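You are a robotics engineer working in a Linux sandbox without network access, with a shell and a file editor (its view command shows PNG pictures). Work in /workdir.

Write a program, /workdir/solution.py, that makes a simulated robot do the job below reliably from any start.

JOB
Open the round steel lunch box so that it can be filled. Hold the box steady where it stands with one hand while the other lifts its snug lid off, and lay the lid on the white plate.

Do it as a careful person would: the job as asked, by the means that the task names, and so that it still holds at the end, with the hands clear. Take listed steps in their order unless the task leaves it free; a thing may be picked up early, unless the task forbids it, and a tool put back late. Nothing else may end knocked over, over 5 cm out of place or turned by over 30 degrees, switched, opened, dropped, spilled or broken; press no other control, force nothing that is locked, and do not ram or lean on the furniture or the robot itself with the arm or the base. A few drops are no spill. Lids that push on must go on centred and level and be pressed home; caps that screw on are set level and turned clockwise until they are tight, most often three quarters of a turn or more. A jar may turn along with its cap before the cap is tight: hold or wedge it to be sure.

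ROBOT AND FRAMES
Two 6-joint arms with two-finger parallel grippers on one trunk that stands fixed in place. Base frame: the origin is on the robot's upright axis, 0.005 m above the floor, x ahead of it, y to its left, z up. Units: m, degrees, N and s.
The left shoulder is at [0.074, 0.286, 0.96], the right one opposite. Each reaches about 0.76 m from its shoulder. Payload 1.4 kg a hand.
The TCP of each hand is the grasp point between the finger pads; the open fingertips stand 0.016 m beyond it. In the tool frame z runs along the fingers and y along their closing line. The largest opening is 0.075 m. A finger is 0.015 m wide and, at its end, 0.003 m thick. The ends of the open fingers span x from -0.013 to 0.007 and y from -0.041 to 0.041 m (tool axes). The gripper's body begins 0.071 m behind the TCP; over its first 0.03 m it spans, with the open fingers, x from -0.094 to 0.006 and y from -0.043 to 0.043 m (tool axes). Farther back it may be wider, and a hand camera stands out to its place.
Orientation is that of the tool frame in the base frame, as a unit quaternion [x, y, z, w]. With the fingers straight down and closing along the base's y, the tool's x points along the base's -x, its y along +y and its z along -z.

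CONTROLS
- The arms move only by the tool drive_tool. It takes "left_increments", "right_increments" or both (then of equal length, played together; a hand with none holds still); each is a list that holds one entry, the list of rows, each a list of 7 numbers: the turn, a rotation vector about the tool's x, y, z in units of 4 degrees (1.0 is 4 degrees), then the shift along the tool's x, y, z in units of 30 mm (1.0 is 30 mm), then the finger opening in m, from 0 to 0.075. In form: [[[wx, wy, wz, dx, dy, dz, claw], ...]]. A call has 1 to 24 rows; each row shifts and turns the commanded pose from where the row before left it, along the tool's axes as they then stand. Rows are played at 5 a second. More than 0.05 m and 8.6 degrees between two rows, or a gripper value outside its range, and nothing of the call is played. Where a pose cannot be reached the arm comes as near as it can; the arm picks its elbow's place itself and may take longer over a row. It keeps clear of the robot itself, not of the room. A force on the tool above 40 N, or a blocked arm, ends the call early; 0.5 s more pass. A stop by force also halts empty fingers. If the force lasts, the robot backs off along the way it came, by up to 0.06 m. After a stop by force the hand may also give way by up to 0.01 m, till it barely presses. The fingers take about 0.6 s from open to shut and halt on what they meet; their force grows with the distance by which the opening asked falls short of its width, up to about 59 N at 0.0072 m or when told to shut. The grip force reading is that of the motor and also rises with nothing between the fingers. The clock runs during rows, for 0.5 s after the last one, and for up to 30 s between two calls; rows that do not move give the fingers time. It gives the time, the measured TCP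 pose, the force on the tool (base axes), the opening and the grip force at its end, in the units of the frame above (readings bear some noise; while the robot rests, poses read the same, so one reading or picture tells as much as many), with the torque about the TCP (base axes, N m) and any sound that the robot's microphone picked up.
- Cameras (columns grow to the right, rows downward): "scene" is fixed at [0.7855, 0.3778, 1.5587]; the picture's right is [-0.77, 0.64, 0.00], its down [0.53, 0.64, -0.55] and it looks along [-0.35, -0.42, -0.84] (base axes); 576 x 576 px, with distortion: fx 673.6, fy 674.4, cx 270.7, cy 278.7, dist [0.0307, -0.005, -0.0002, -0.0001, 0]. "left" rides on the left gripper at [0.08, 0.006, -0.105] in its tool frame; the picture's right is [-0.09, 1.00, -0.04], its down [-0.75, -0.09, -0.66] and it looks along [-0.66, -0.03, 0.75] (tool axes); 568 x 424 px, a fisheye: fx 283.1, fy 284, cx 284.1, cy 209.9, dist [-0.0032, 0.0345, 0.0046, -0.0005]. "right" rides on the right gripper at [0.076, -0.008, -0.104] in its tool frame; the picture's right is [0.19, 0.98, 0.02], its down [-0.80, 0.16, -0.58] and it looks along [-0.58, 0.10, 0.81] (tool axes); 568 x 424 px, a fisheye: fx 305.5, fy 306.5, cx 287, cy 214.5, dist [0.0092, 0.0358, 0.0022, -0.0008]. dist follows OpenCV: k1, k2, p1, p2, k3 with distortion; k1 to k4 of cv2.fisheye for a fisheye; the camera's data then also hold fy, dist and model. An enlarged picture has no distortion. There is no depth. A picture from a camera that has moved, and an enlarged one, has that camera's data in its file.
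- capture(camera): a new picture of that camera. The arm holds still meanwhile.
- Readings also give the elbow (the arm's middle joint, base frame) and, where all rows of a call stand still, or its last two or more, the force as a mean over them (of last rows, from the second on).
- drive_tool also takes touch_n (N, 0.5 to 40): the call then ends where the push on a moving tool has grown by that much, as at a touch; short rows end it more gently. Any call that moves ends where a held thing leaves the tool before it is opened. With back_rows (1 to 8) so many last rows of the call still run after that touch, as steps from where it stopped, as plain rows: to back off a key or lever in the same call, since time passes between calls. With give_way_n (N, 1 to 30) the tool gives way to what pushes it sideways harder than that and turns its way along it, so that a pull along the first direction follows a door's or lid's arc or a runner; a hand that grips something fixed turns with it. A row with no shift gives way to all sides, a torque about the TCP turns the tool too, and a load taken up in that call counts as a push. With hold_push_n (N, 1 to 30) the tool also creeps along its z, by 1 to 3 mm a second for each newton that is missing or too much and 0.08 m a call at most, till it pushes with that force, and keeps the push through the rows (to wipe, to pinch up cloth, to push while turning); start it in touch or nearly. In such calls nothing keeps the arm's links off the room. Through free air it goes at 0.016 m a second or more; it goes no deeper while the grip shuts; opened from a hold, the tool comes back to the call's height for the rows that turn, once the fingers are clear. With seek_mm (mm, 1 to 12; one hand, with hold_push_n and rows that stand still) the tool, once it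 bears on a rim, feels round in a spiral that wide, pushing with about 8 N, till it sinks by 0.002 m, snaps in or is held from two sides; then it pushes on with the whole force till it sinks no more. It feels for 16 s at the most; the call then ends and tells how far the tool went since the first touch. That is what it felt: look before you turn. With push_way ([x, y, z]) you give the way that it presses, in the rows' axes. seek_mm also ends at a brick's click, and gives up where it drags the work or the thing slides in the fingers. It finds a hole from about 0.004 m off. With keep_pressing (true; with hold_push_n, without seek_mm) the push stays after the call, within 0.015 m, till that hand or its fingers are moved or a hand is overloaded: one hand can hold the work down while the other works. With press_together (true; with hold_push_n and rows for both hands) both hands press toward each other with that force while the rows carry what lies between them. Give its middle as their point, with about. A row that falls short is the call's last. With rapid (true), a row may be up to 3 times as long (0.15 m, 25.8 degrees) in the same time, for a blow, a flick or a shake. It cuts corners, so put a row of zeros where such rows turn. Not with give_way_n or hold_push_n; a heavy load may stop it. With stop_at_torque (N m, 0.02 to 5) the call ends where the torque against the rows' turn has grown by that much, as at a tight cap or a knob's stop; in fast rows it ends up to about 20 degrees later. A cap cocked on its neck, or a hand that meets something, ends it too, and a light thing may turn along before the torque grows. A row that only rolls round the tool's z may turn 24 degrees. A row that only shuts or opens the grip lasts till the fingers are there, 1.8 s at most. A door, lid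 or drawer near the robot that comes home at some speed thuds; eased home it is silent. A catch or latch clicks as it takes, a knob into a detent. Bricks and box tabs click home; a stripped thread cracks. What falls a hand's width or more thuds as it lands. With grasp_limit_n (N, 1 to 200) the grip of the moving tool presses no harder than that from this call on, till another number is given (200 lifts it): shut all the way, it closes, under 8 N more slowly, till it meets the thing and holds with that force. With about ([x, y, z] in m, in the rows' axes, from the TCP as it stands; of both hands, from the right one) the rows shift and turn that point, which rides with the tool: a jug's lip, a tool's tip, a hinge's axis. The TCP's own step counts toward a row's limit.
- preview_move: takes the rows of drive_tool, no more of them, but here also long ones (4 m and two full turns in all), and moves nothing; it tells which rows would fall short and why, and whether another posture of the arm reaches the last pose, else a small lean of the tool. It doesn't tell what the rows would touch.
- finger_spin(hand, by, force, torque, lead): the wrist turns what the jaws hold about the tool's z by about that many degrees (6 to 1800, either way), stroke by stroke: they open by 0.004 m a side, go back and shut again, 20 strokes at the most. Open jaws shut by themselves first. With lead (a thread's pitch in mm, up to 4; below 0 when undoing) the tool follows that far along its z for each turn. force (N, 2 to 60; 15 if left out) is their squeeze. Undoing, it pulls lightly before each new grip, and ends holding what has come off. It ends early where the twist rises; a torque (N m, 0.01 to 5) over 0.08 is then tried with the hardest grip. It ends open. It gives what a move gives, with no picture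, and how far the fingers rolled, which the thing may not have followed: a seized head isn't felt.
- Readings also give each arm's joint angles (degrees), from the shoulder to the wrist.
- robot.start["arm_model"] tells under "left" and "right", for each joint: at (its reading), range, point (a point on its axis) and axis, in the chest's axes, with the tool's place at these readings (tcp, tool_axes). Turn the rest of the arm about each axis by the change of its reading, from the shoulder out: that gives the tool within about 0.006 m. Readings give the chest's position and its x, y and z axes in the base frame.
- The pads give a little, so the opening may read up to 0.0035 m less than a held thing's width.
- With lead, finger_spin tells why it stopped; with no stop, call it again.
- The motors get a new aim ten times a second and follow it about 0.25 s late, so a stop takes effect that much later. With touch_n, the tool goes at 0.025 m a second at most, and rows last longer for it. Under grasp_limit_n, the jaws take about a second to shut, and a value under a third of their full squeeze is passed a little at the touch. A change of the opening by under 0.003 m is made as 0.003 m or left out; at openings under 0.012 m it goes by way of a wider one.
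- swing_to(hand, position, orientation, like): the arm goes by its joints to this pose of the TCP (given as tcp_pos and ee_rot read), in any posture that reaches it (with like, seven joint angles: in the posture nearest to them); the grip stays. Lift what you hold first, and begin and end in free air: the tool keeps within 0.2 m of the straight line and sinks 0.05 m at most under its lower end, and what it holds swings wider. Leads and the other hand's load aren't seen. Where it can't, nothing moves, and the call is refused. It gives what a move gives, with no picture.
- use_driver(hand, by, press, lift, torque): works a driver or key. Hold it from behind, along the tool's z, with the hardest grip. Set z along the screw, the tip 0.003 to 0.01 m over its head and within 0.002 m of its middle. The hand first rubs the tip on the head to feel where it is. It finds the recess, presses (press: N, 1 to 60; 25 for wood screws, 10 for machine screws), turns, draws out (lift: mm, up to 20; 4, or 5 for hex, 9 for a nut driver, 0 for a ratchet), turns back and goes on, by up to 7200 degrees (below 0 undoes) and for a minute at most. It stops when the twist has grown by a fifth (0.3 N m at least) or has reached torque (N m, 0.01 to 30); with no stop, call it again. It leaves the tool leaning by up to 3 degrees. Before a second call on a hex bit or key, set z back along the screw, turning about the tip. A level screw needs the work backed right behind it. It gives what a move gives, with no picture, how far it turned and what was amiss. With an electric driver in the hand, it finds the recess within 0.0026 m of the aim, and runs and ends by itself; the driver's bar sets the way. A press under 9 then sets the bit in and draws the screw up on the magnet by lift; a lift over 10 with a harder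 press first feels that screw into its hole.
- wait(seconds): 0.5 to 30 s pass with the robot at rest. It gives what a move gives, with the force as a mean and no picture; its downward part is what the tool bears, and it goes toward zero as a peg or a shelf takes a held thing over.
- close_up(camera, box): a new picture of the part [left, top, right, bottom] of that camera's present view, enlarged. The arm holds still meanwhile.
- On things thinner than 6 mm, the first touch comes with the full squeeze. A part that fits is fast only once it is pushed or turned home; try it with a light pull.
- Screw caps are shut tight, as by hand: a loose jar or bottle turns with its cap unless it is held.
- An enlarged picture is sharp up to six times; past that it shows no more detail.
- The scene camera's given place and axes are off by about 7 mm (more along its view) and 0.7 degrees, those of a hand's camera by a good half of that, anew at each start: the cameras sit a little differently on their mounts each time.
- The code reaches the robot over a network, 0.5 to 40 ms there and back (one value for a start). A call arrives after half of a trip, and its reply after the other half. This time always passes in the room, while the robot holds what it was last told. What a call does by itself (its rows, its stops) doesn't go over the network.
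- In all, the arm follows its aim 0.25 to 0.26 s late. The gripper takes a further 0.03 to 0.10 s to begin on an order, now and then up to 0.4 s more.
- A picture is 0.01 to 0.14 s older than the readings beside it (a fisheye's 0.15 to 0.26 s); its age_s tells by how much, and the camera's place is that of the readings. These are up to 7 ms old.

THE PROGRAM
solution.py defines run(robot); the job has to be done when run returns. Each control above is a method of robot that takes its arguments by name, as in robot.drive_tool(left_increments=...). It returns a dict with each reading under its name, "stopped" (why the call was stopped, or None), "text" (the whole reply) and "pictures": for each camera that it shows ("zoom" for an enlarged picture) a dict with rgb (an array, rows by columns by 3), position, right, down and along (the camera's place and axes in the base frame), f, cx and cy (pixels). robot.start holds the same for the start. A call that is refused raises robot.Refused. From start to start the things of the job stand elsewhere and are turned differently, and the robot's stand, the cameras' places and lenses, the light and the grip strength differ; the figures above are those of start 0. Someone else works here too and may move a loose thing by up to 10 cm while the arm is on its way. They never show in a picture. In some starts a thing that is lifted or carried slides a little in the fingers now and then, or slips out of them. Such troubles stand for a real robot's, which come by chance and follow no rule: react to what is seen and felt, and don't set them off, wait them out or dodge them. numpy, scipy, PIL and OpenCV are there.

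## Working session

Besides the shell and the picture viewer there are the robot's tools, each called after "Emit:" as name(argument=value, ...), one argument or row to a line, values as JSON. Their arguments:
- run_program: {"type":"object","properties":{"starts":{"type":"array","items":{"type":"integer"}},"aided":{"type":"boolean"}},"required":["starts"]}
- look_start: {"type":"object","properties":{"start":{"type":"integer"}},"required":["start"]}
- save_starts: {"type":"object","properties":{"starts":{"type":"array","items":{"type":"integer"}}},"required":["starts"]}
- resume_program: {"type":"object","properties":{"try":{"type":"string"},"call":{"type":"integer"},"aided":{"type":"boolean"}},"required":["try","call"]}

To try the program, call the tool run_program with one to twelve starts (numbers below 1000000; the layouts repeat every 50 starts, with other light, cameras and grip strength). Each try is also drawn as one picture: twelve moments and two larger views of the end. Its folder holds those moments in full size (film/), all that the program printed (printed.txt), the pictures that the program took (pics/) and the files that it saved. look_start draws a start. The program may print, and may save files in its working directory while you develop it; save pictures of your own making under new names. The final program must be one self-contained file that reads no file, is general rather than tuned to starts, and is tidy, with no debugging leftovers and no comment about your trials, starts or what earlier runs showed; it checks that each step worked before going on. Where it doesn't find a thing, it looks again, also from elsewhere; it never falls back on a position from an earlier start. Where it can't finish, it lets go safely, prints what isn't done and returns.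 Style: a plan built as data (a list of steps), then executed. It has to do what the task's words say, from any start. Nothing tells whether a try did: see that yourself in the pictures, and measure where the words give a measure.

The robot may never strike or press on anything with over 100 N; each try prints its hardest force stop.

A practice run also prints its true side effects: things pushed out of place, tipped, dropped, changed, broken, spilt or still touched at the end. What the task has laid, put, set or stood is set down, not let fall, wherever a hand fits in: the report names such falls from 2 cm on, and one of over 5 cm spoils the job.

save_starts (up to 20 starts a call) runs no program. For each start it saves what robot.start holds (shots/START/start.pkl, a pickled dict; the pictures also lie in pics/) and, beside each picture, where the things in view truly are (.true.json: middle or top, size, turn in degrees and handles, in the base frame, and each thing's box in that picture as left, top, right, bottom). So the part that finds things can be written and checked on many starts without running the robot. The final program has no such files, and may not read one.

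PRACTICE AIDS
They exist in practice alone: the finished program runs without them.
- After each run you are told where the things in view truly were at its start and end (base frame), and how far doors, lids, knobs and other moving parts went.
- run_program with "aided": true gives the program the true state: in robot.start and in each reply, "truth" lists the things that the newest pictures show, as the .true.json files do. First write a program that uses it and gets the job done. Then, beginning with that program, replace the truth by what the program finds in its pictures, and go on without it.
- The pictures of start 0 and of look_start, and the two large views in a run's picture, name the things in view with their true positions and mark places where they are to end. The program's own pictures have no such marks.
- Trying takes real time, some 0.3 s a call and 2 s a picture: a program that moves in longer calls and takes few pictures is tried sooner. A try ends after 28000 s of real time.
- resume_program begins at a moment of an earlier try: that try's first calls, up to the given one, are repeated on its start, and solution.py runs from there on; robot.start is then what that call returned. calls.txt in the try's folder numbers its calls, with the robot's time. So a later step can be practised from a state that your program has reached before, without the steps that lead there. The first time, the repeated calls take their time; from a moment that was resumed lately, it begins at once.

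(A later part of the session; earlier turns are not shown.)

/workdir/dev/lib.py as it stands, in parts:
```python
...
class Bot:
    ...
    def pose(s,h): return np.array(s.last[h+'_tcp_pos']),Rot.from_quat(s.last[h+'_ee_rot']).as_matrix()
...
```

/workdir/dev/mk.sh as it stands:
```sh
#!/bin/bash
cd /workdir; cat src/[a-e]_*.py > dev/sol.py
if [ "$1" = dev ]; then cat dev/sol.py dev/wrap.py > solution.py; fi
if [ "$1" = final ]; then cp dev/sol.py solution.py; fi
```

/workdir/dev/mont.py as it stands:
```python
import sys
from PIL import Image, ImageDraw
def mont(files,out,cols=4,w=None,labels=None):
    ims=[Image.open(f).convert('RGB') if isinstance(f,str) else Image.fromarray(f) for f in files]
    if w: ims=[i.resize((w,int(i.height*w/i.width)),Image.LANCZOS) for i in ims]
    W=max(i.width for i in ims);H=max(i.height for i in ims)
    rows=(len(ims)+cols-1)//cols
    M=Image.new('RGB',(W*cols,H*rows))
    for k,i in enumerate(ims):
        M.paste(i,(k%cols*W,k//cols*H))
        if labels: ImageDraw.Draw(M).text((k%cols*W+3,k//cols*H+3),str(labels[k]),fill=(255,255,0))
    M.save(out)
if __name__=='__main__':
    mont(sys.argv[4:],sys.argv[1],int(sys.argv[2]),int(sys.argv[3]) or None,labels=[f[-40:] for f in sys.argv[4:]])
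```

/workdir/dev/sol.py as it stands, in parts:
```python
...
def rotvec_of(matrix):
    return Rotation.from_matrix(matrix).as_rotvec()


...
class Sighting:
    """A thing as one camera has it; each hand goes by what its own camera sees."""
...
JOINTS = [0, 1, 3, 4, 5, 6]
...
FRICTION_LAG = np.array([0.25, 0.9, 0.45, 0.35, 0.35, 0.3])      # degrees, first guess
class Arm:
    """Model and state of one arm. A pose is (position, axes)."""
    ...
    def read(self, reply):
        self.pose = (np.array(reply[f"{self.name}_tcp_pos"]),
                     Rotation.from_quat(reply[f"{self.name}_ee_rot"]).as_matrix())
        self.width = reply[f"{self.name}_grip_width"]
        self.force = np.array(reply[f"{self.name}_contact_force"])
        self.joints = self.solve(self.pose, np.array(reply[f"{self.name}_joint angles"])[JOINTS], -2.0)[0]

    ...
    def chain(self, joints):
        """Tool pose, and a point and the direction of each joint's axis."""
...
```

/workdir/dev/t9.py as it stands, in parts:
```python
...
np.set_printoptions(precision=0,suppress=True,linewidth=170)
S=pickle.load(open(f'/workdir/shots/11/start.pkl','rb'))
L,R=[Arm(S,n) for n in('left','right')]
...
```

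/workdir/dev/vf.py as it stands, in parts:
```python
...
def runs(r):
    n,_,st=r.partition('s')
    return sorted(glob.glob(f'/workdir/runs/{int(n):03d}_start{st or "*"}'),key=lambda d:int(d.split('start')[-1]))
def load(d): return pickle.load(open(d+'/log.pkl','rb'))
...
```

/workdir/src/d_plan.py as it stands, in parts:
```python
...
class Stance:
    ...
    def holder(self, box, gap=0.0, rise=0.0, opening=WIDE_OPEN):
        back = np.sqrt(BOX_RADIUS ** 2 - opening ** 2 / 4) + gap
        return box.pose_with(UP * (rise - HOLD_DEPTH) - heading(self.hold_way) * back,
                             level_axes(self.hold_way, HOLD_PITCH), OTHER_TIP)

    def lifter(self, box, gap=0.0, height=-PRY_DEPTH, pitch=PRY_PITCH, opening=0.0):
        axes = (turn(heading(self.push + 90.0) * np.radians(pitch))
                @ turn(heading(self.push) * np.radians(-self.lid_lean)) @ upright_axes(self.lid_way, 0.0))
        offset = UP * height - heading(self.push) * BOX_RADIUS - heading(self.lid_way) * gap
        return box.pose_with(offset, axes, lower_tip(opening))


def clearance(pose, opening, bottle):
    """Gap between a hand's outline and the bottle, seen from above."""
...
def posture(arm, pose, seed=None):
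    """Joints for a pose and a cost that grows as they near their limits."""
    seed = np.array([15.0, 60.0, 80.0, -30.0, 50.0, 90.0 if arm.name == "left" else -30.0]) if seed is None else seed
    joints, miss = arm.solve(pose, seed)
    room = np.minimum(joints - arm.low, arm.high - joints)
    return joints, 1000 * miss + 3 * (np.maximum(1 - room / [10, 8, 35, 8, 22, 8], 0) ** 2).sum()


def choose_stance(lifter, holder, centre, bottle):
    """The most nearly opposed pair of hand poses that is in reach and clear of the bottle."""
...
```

View /workdir/runs/027_start5/film.png

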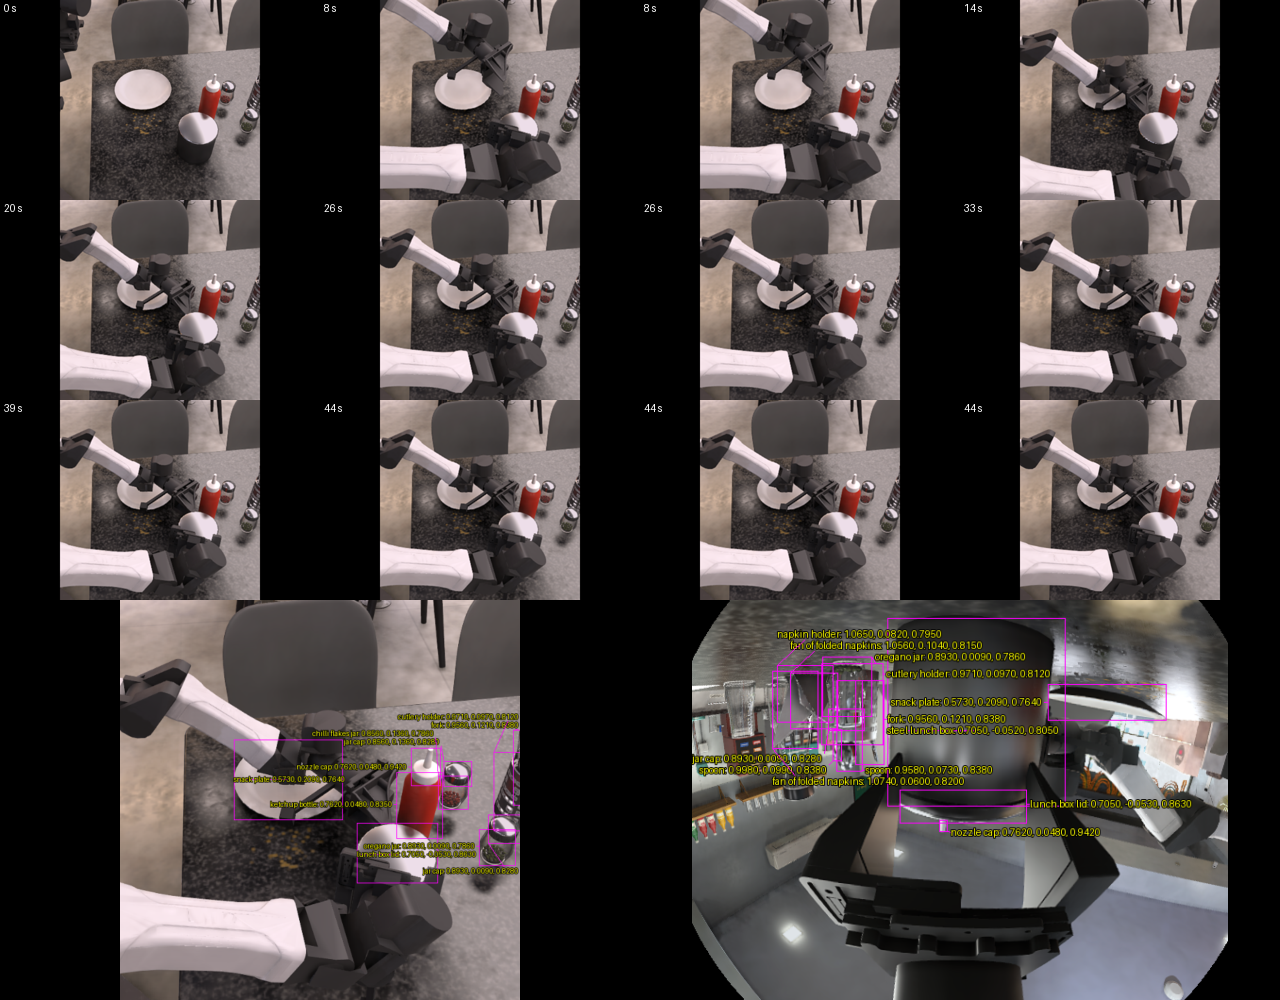

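```bash
cd /workdir && cat > dev/t12.py <<'E'
import sys,os,re
sys.path.insert(0,os.path.dirname(__file__))
from vf import *
np.set_printoptions(precision=2,suppress=True,linewidth=170)
R=[d for a in sys.argv[1:] for d in runs(a)]
X=[]
for k,d in enumerate(R):
    if d.endswith('27_start5'): continue
    tags={int(l.split()[0]):l.split()[1] for l in open(d+'/trace.txt') if l[0].isdigit()}
    for n,name,q0,aims,q1,r in pickle.load(open(d+'/j.pkl','rb')):
        if tags[n] in('close_in','hover') and not r:
            for j in range(6): X.append((k,name=='left',j,q1[j]-q0[j],aims[-1][j]-q1[j]))
X=np.array(X,float)
for a in(1,0):
  for j in range(6):
    s=''
    for lo,hi in((-200,-3),(-3,-.15),(.15,3),(3,200)):
        m=(X[:,1]==a)&(X[:,2]==j)&(X[:,3]>lo)&(X[:,3]<hi)
        s+=' | %2d %5.2f±%.2f'%(m.sum(),X[m,4].mean(),X[m,4].std()) if m.any() else ' |              '
    print('RL'[a],j,s)
for d in R:
    L=load(d);f=lambda e:e['fits'][-1][3]
    T=np.array(L[0]['truth']['steel lunch box']['centre'])+[0,0,.05]
    l=[e for e in L if e['cam']=='left' and e['fits']];r=[e for e in L if e['cam']=='right' and e['fits']]
    m=lambda v:','.join('%.0f'%x for x in (v-T)*1000)
    t=lambda e:','.join('%.0f'%x for x in np.degrees(f(e)['tilt'][:2]))
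    print(d.split('start')[-1],'spot',m(L[0]['fits'][0][2]['centre']),'zoom',m(f(L[0])['centre']),'%.2f'%f(L[0])['score'],'hov',m(f(l[0])['centre']),'t',t(l[0]),'%.2f'%f(l[0])['score'],'L',m(f(l[2])['centre']),'t',t(l[2]),'R',m(f(r[1])['centre']),'t',t(r[1]))
E
python3 dev/t12.py 24 27
```

```text
L 0  | 12 -0.21±0.05 |  7 -0.15±0.11 | 34  0.22±0.11 |  2  0.26±0.03
L 1  |               |  9 -0.73±0.38 | 16  0.77±0.31 | 29  0.84±0.37
L 2  | 34 -0.53±0.70 | 16 -0.52±0.45 |  5  0.66±0.77 |  3  0.14±0.17
L 3  | 24 -0.46±0.35 |  5 -0.27±0.38 | 17  0.39±0.41 | 13  0.69±0.48
L 4  | 14 -0.43±0.18 | 12 -0.04±0.21 | 27  0.26±0.23 |              
L 5  |  2  0.42±0.13 | 17 -0.36±0.38 | 12  0.13±0.20 | 24  0.26±0.21
R 0  | 12 -0.23±0.06 |  8 -0.06±0.13 | 30  0.21±0.11 |  9  0.20±0.10
R 1  |  3 -0.30±1.05 | 15  0.73±2.07 | 16  1.37±1.81 | 28  1.16±0.99
R 2  | 25 -1.19±2.46 | 14 -1.20±1.75 |  8 -0.34±1.96 | 18 -3.19±4.83
R 3  | 36  0.41±2.08 | 11  1.31±1.89 | 12  0.54±1.33 |  7  0.50±1.28
R 4  | 12 -0.65±0.14 |  8 -0.43±0.16 | 31  0.39±0.20 |  2  0.31±0.15
R 5  | 12 -0.17±0.22 | 11  0.04±0.35 | 22  0.13±0.32 | 19  0.39±0.36
0 spot 2,-7,5 zoom 5,5,15 0.40 hov 4,4,-3 t 0,-3 0.49 L -0,1,-5 t 2,-3 R 1,7,-5 t -1,2
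7 spot -17,-12,-9 zoom -10,0,-2 0.34 hov 1,1,-1 t -1,-0 0.49 L 2,3,-4 t 0,-1 R -5,4,11 t 1,-3
11 spot -12,-10,-4 zoom -5,-12,2 0.32 hov 4,0,3 t -1,-0 0.46 L 2,2,4 t -1,-0 R 5,10,4 t -0,-1
1 spot -7,3,1 zoom 2,4,5 0.36 hov 2,-7,13 t -0,-5 0.45 L -4,-7,17 t -0,-5 R -0,8,-6 t -1,1
2 spot -3,-4,9 zoom -2,-4,6 0.38 hov 8,1,-6 t 2,-6 0.49 L -1,-7,-7 t 3,-6 R -6,1,21 t 2,-3
4 spot -7,7,-7 zoom -7,5,-9 0.33 hov 5,-8,6 t -1,0 0.47 L 2,-12,11 t -1,1 R -1,-6,-6 t -2,0
5 spot -3,6,-10 zoom -8,-1,-4 0.42 hov -3,-4,-21 t -4,1 0.39 L -1,1,18 t -3,2 R -3,4,5 t -0,-4
6 spot -16,2,-2 zoom -5,-2,5 0.35 hov 7,-4,-5 t -0,3 0.49 L 13,-9,0 t -0,3 R 2,4,-3 t -0,-1
8 spot 13,-12,5 zoom 14,-13,-1 0.29 hov 5,-0,-4 t 0,3 0.47 L 12,-4,-3 t 1,3 R -3,3,1 t -0,-1
9 spot -23,-10,-8 zoom -12,-6,5 0.34 hov -3,2,9 t -1,-1 0.51 L -6,1,7 t -0,-0 R 4,5,4 t -0,-2
10 spot 1,6,3 zoom 3,6,-1 0.33 hov 1,-1,4 t -1,-2 0.51 L -5,-3,5 t -0,-2 R -1,-7,7 t 3,3
57 spot -20,-13,-9 zoom -10,-4,7 0.31 hov 0,-1,-1 t -1,-1 0.50 L 2,-2,-5 t 1,-0 R -4,4,14 t 2,-1
61 spot 12,-1,-4 zoom 16,8,7 0.39 hov 3,2,3 t -1,0 0.44 L 6,-4,4 t 0,-0 R 2,11,2 t -0,0
```

```bash
cd /workdir && cat > dev/t13.py <<'E'
import sys,os,re
sys.path.insert(0,os.path.dirname(__file__))
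from vf import *
np.set_printoptions(precision=2,suppress=True,linewidth=170)
R=[d for a in sys.argv[1:] for d in runs(a)]
S=pickle.load(open(f'/workdir/shots/11/start.pkl','rb'))
A={n:Arm(S,n) for n in('left','right')}
def jac(a,q):
    (p,_),P,D=a.chain(q);return np.vstack([np.cross(D,p-P).T,D.T])*np.pi/180
seqs=[]
for d in R:
    if d.endswith('27_start5'): continue
    tags={int(l.split()[0]):l.split()[1] for l in open(d+'/trace.txt') if l[0].isdigit()}
    for nm in A:
        seqs.append((nm,[(jac(A[nm],q1),q1-q0,aims[-1]-q1) for n,name,q0,aims,q1,r in pickle.load(open(d+'/j.pkl','rb')) if name==nm and tags[n] in('close_in','hover') and not r][:-1]))
def report(E,lab):
    print(lab,*[f"{n} {np.sqrt((np.array([e for m,e in E if m==n])**2).mean(0))*1000}" for n in A])
E=[]
for nm,seq in seqs:
    lag=np.array([-FRICTION_LAG,FRICTION_LAG])
    for i,(J,dq,l) in enumerate(seq):
        m=np.abs(dq)>.12;w=np.sign(dq);pred=np.where(w>0,lag[1],lag[0])
        if i:E.append((nm,J[:3]@((l-pred)*m)))
        for j in np.flatnonzero(m): s=int(w[j]>0);lag[s,j]+=.4*(w[j]*np.clip(w[j]*l[j],-.3,2.2)-lag[s,j])
report(E,'old')
for sb,sf,sn,qn in product((.002,.005),(.35,),(.2,.35,.6),(0,.01)):
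  E=[];B=[]
  for nm,seq in seqs:
    x=np.r_[np.zeros(6),FRICTION_LAG];P=np.diag(np.r_[[sb]*3,[.006]*3,sf*FRICTION_LAG]**2)
    for i,(J,dq,l) in enumerate(seq):
        m=np.abs(dq)>.12;H=np.hstack([np.linalg.inv(J),np.diag(np.sign(dq))])
        P[:3,:3]+=np.eye(3)*(qn*min(np.linalg.norm(J[:3]@dq),.2))**2
        r=l-H@x
        if i:E.append((nm,J[:3]@(r*m)))
        K=P@H[m].T@np.linalg.inv(H[m]@P@H[m].T+np.diag((sn*FRICTION_LAG[m])**2));x=x+K@r[m];P=P-K@H[m]@P
    B.append(x)
  report(E,f'{sb} {sf} {sn} {qn}')
B=np.array(B)*np.r_[[1000]*3,[57]*3,[1]*6]
for k in(0,1):print(B[k::2].mean(0),'\n',B[k::2].std(0))
E
python3 dev/t13.py 23 24 27
```

```text
old left [1.1  1.32 2.58] right [2.74 1.24 6.72]
0.002 0.35 0.2 0 left [1.35 1.32 3.65] right [ 6.54  2.14 13.91]
0.002 0.35 0.2 0.01 left [1.3  1.36 2.87] right [3.01 1.37 7.04]
0.002 0.35 0.35 0 left [1.31 1.33 3.3 ] right [ 5.63  2.07 11.13]
0.002 0.35 0.35 0.01 left [1.31 1.34 2.96] right [2.94 1.41 7.03]
0.002 0.35 0.6 0 left [1.3  1.36 3.28] right [4.68 2.09 9.08]
0.002 0.35 0.6 0.01 left [1.33 1.39 3.16] right [2.94 1.48 7.5 ]
0.005 0.35 0.2 0 left [1.4  1.32 3.95] right [ 6.61  2.21 14.32]
0.005 0.35 0.2 0.01 left [1.32 1.37 2.92] right [3.19 1.4  7.89]
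0.005 0.35 0.35 0 left [1.34 1.35 3.45] right [ 5.7   2.15 11.54]
0.005 0.35 0.35 0.01 left [1.32 1.34 3.  ] right [3.11 1.44 7.86]
0.005 0.35 0.6 0 left [1.34 1.4  3.37] right [4.77 2.21 9.47]
0.005 0.35 0.6 0.01 left [1.34 1.4  3.2 ] right [3.12 1.51 8.47]
[ 0.29 -0.1   0.34 -0.01 -0.06  0.01  0.2   0.8   0.39  0.38  0.3   0.25] 
 [0.7  0.74 1.11 0.06 0.14 0.09 0.03 0.06 0.08 0.09 0.07 0.07]
[-0.36  0.24 -1.19  0.11  0.18 -0.    0.21  0.72  0.24  0.22  0.42  0.22] 
 [1.05 0.57 3.04 0.09 0.38 0.07 0.04 0.3  0.42 0.23 0.04 0.08]
```

```bash
cd /workdir && python3 - <<'E'
import sys;sys.path.insert(0,'dev')
from vf import *
np.set_printoptions(precision=1,suppress=True,linewidth=170)
S=pickle.load(open(f'/workdir/shots/11/start.pkl','rb'));a=Arm(S,'right')
for d in runs('27'):
    T={int(l.split()[0]):l for l in open(d+'/trace.txt') if l[0].isdigit()}
    for n,name,q0,aims,q1,r in pickle.load(open(d+'/j.pkl','rb')):
        if name=='right' and T[n].split()[1] in('close_in','hover') and np.abs(aims[-1]-q1).max()>2.5:
            print(d.split('start')[-1],n,'q',q1[1:4],'lag',(aims[-1]-q1)[1:4],'off',(a.chain(aims[-1])[0][0]-a.chain(q1)[0][0])*1000,T[n].split('| R')[1][:26])
E
grep -l "out of reach" runs/027*/texts.txt
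```

```text
1 8 q [78.1 26.7 65.1] lag [  6.8 -13.1   7.6] off [-0.2  0.9 -4.5]  628,-242,840 F -0,-1,0 w7
1 10 q [82.7 19.  70.4] lag [ 2.7 -5.5  2.5] off [1.  1.3 0.8]  626,-242,831 F 2,-0,0 w75
1 11 q [80.  22.6 69.1] lag [ 3.6 -9.3  4. ] off [ 5.  -0.3 10.6]  626,-244,840 F 2,-1,-1 w7
1 14 q [85.1 15.8 66.2] lag [ 2.1 -3.3  1.2] off [-0.6  1.9 -6.2]  632,-209,820 F -7,-1,2 w7
1 15 q [83.3 17.5 64.5] lag [ 2.1 -5.3  2.9] off [0.3 1.6 3.4]  637,-209,830 F -2,-0,-1 w
1 16 q [83.6 20.6 63.5] lag [ 3.8 -8.6  4.7] off [0.8 2.1 3. ]  630,-211,813 F 2,-0,-1 w7
1 20 q [84.1 18.5 62.2] lag [ 4.2 -8.   3.9] off [-0.4  2.9 -2.3]  635,-197,819 F -4,-0,1 w7
4 4 q [72.9 19.6 73. ] lag [ 3.3 -6.3  3. ] off [ 1.6 -0.9  0.4]  615,-173,916 F -2,1,0 w75
4 8 q [82.7 18.4 65.7] lag [ 2.2 -5.1  1.9] off [2.6 0.9 5. ]  625,-171,834 F 7,0,-3 w75
4 9 q [81.2 18.1 65. ] lag [ 1.8 -5.5  2.8] off [ 2.  -1.5  9.6]  631,-172,850 F -1,0,-1 w7
4 10 q [80.1 24.8 61.4] lag [  5.3 -12.6   6.9] off [ 3.4 -0.6  9.9]  625,-171,830 F 6,-0,-1 w7
4 11 q [80.9 17.3 66.1] lag [ 2.6 -5.4  2.9] off [-0.1 -0.9  1.2]  630,-171,857 F 4,1,-2 w75
4 14 q [79.  26.8 58.5] lag [ 0.3 -2.6  1.5] off [2.7 0.7 8.2]  620,-143,826 F 5,-2,-0 w7
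4 20 q [82.7 16.9 61.6] lag [-0.9  3.1 -1.9] off [-2.   2.6 -3.9]  630,-136,838 F -5,0,2 w75
9 11 q [79.5 29.4 21. ] lag [ 2.3 -3.2  1.4] off [ 0.4  1.6 -7.8]  653,-4,838 F -5,-1,2 w75.
9 17 q [83.9 20.1 24.5] lag [ 4.3 -7.5  3.7] off [-1.5  2.6 -7.6]  659,2,843 F -3,-2,2 w75.0
```

```bash
cd /workdir && python3 - <<'E'
import sys;sys.path.insert(0,'dev')
from vf import *
np.set_printoptions(precision=1,suppress=True,linewidth=170)
for s in (1,4,9):
    S=pickle.load(open(f'/workdir/shots/{s}/start.pkl','rb'));a=Arm(S,'right')
    print(s,'start',a.pose[0]*1000,np.degrees(rotvec_of(a.pose[1]@np.diag([-1,1,-1]))),'left',Arm(S,'left').pose[0]*1000,np.degrees(rotvec_of(Arm(S,'left').pose[1]@np.diag([-1,1,-1]))))
    for e in load(runs(f'27s{s}')[0])[3:9:2]:
        r=e['read'];q=np.array(r['right_joint angles'])[JOINTS];a.read(r);p,R=a.chain(q)[0]
        print('  ',q,(p-a.pose[0])*1000,np.degrees(rotvec_of(R@a.pose[1].T)),a.joints-q)
E
```

```text
1 start [ 319.2 -231.1 1000.3] [ 0.3  0.1 -0.1] left [ 267.8   56.2 1000.5] [-0.2 -0.5 -0.2]
   [ -9.3  73.9  16.7  80.   20.1 -81.1] [-0.1  0.2  0.3] [ 0.  -0.1  0. ] [-0.   1.5 -2.9  1.5  0.   0. ]
   [ -8.7  80.1  22.3  69.3  20.3 -81.5] [-0.2  0.4  0. ] [0.  0.  0.1] [-0.  -0.1  0.3 -0.2  0.   0.1]
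   [ -4.5  83.6  17.9  65.3  22.4 -73.6] [-0.2 -0.4 -0.3] [ 0.1  0.1 -0.1] [ 0.1  2.  -4.1  2.2  0.  -0.2]
4 start [ 320.9 -224.4 1008.5] [0.3 0.9 0.1] left [ 257.4   96.5 1008.6] [ 0.1 -0.5  0. ]
   [ -1.3  72.4  20.8  72.3  21.1 -75.1] [-0.  -0.  -0.6] [-0.1 -0.  -0. ] [-0.   0.5 -1.2  0.7 -0.1 -0.1]
   [ -1.2  80.8  17.7  66.   20.3 -75.3] [-0.3  0.3 -0.4] [-0.   0.   0.1] [-0.   0.1 -0.4  0.1 -0.   0.1]
   [  1.9  80.   23.6  60.3  23.4 -72. ] [-0.5 -0.1 -0.7] [-0.   0.1  0. ] [ 0.  -0.2  0.2 -0.3  0.   0.1]
9 start [ 252.3 -101.1 1009.3] [0.5 0.1 0.1] left [ 295.3  154.3 1009.9] [-0.6  0.   0. ]
   [ 10.6  59.1  49.8  27.   28.6 -42.7] [ 0.2 -0.1 -0.6] [ 0.   0.1 -0. ] [ 0.  -0.1  0.   0.1  0.  -0. ]
   [ 12.7  73.3  39.4  20.5  29.9 -39.4] [ 0.7 -0.8 -0.5] [-0.  -0.1 -0.1] [ 0.1 -0.1 -0.   0.1 -0.1 -0. ]
   [ 15.4  80.5  26.2  23.2  33.  -37.1] [ 0.3 -0.2  0.3] [-0.1  0.  -0. ] [ 0.  -0.2  0.6 -0.5 -0.1  0.1]
```

```bash
cd /workdir && python3 - <<'E'
p='src/d_plan.py'
s=open(p).read()
s=s.replace("3 * (np.maximum(1 - room / [10, 8, 35, 8, 22, 8], 0) ** 2).sum()","np.maximum(1 - room / [10, 8, 55, 8, 22, 8], 0) ** 2 @ [3, 3, 10, 3, 3, 3]")
open(p,'w').write(s)
E
bash dev/mk.sh dev; cat > dev/t14.py <<'E'
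import sys;sys.path.insert(0,'dev')
from vf import *
np.set_printoptions(precision=0,suppress=True,linewidth=170)
S=pickle.load(open(f'/workdir/shots/11/start.pkl','rb'));L,R=Arm(S,'left'),Arm(S,'right')
LAY=pickle.load(open('dev/layouts.pkl','rb'))
for k,(c,p,b) in sorted(LAY.items(),key=lambda kv:-kv[1][0][0])[:14]:
    st,cost=choose_stance(L,R,c,b);B=Sighting(c)
    print(k,c[:2]*1000,*map(int,vars(st).values()),'%.1f'%cost,'elb %.0f %.0f'%(posture(L,st.lifter(B))[0][2],posture(R,st.holder(B))[0][2]),'clr %.0f'%(1000*clearance(st.lifter(B),0,b)))
E
python3 dev/t14.py
```

```text
11 [717. -53.] -85 -45 0 65 4.4 elb 45 46 clr 1000
5 [705. -54.] -85 -45 0 65 3.5 elb 54 54 clr 1000
22 [688. -39.] -90 -50 0 70 2.3 elb 53 53 clr 1000
20 [675.  49.] -90 -60 0 70 1.7 elb 49 52 clr 1000
2 [672.  19.] -90 -60 0 75 1.6 elb 48 46 clr 1000
9 [665.  55.] -90 -60 0 70 1.4 elb 57 57 clr 1000
26 [662.  12.] -90 -60 0 75 1.0 elb 56 53 clr 1000
19 [ 656. -114.] -85 -55 0 75 1.4 elb 55 55 clr 1000
23 [653. -73.] -90 -60 0 75 1.0 elb 52 60 clr 1000
1 [ 646. -147.] -85 -55 0 75 1.4 elb 54 55 clr 1000
4 [634. -73.] -95 -65 0 80 0.5 elb 54 56 clr 1000
13 [622. -61.] -90 -70 0 80 0.3 elb 55 64 clr 1000
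3 [620. -35.] -90 -70 0 85 0.2 elb 57 50 clr 1000
18 [613.  69.] -85 -65 0 85 0.4 elb 76 51 clr 1000
```

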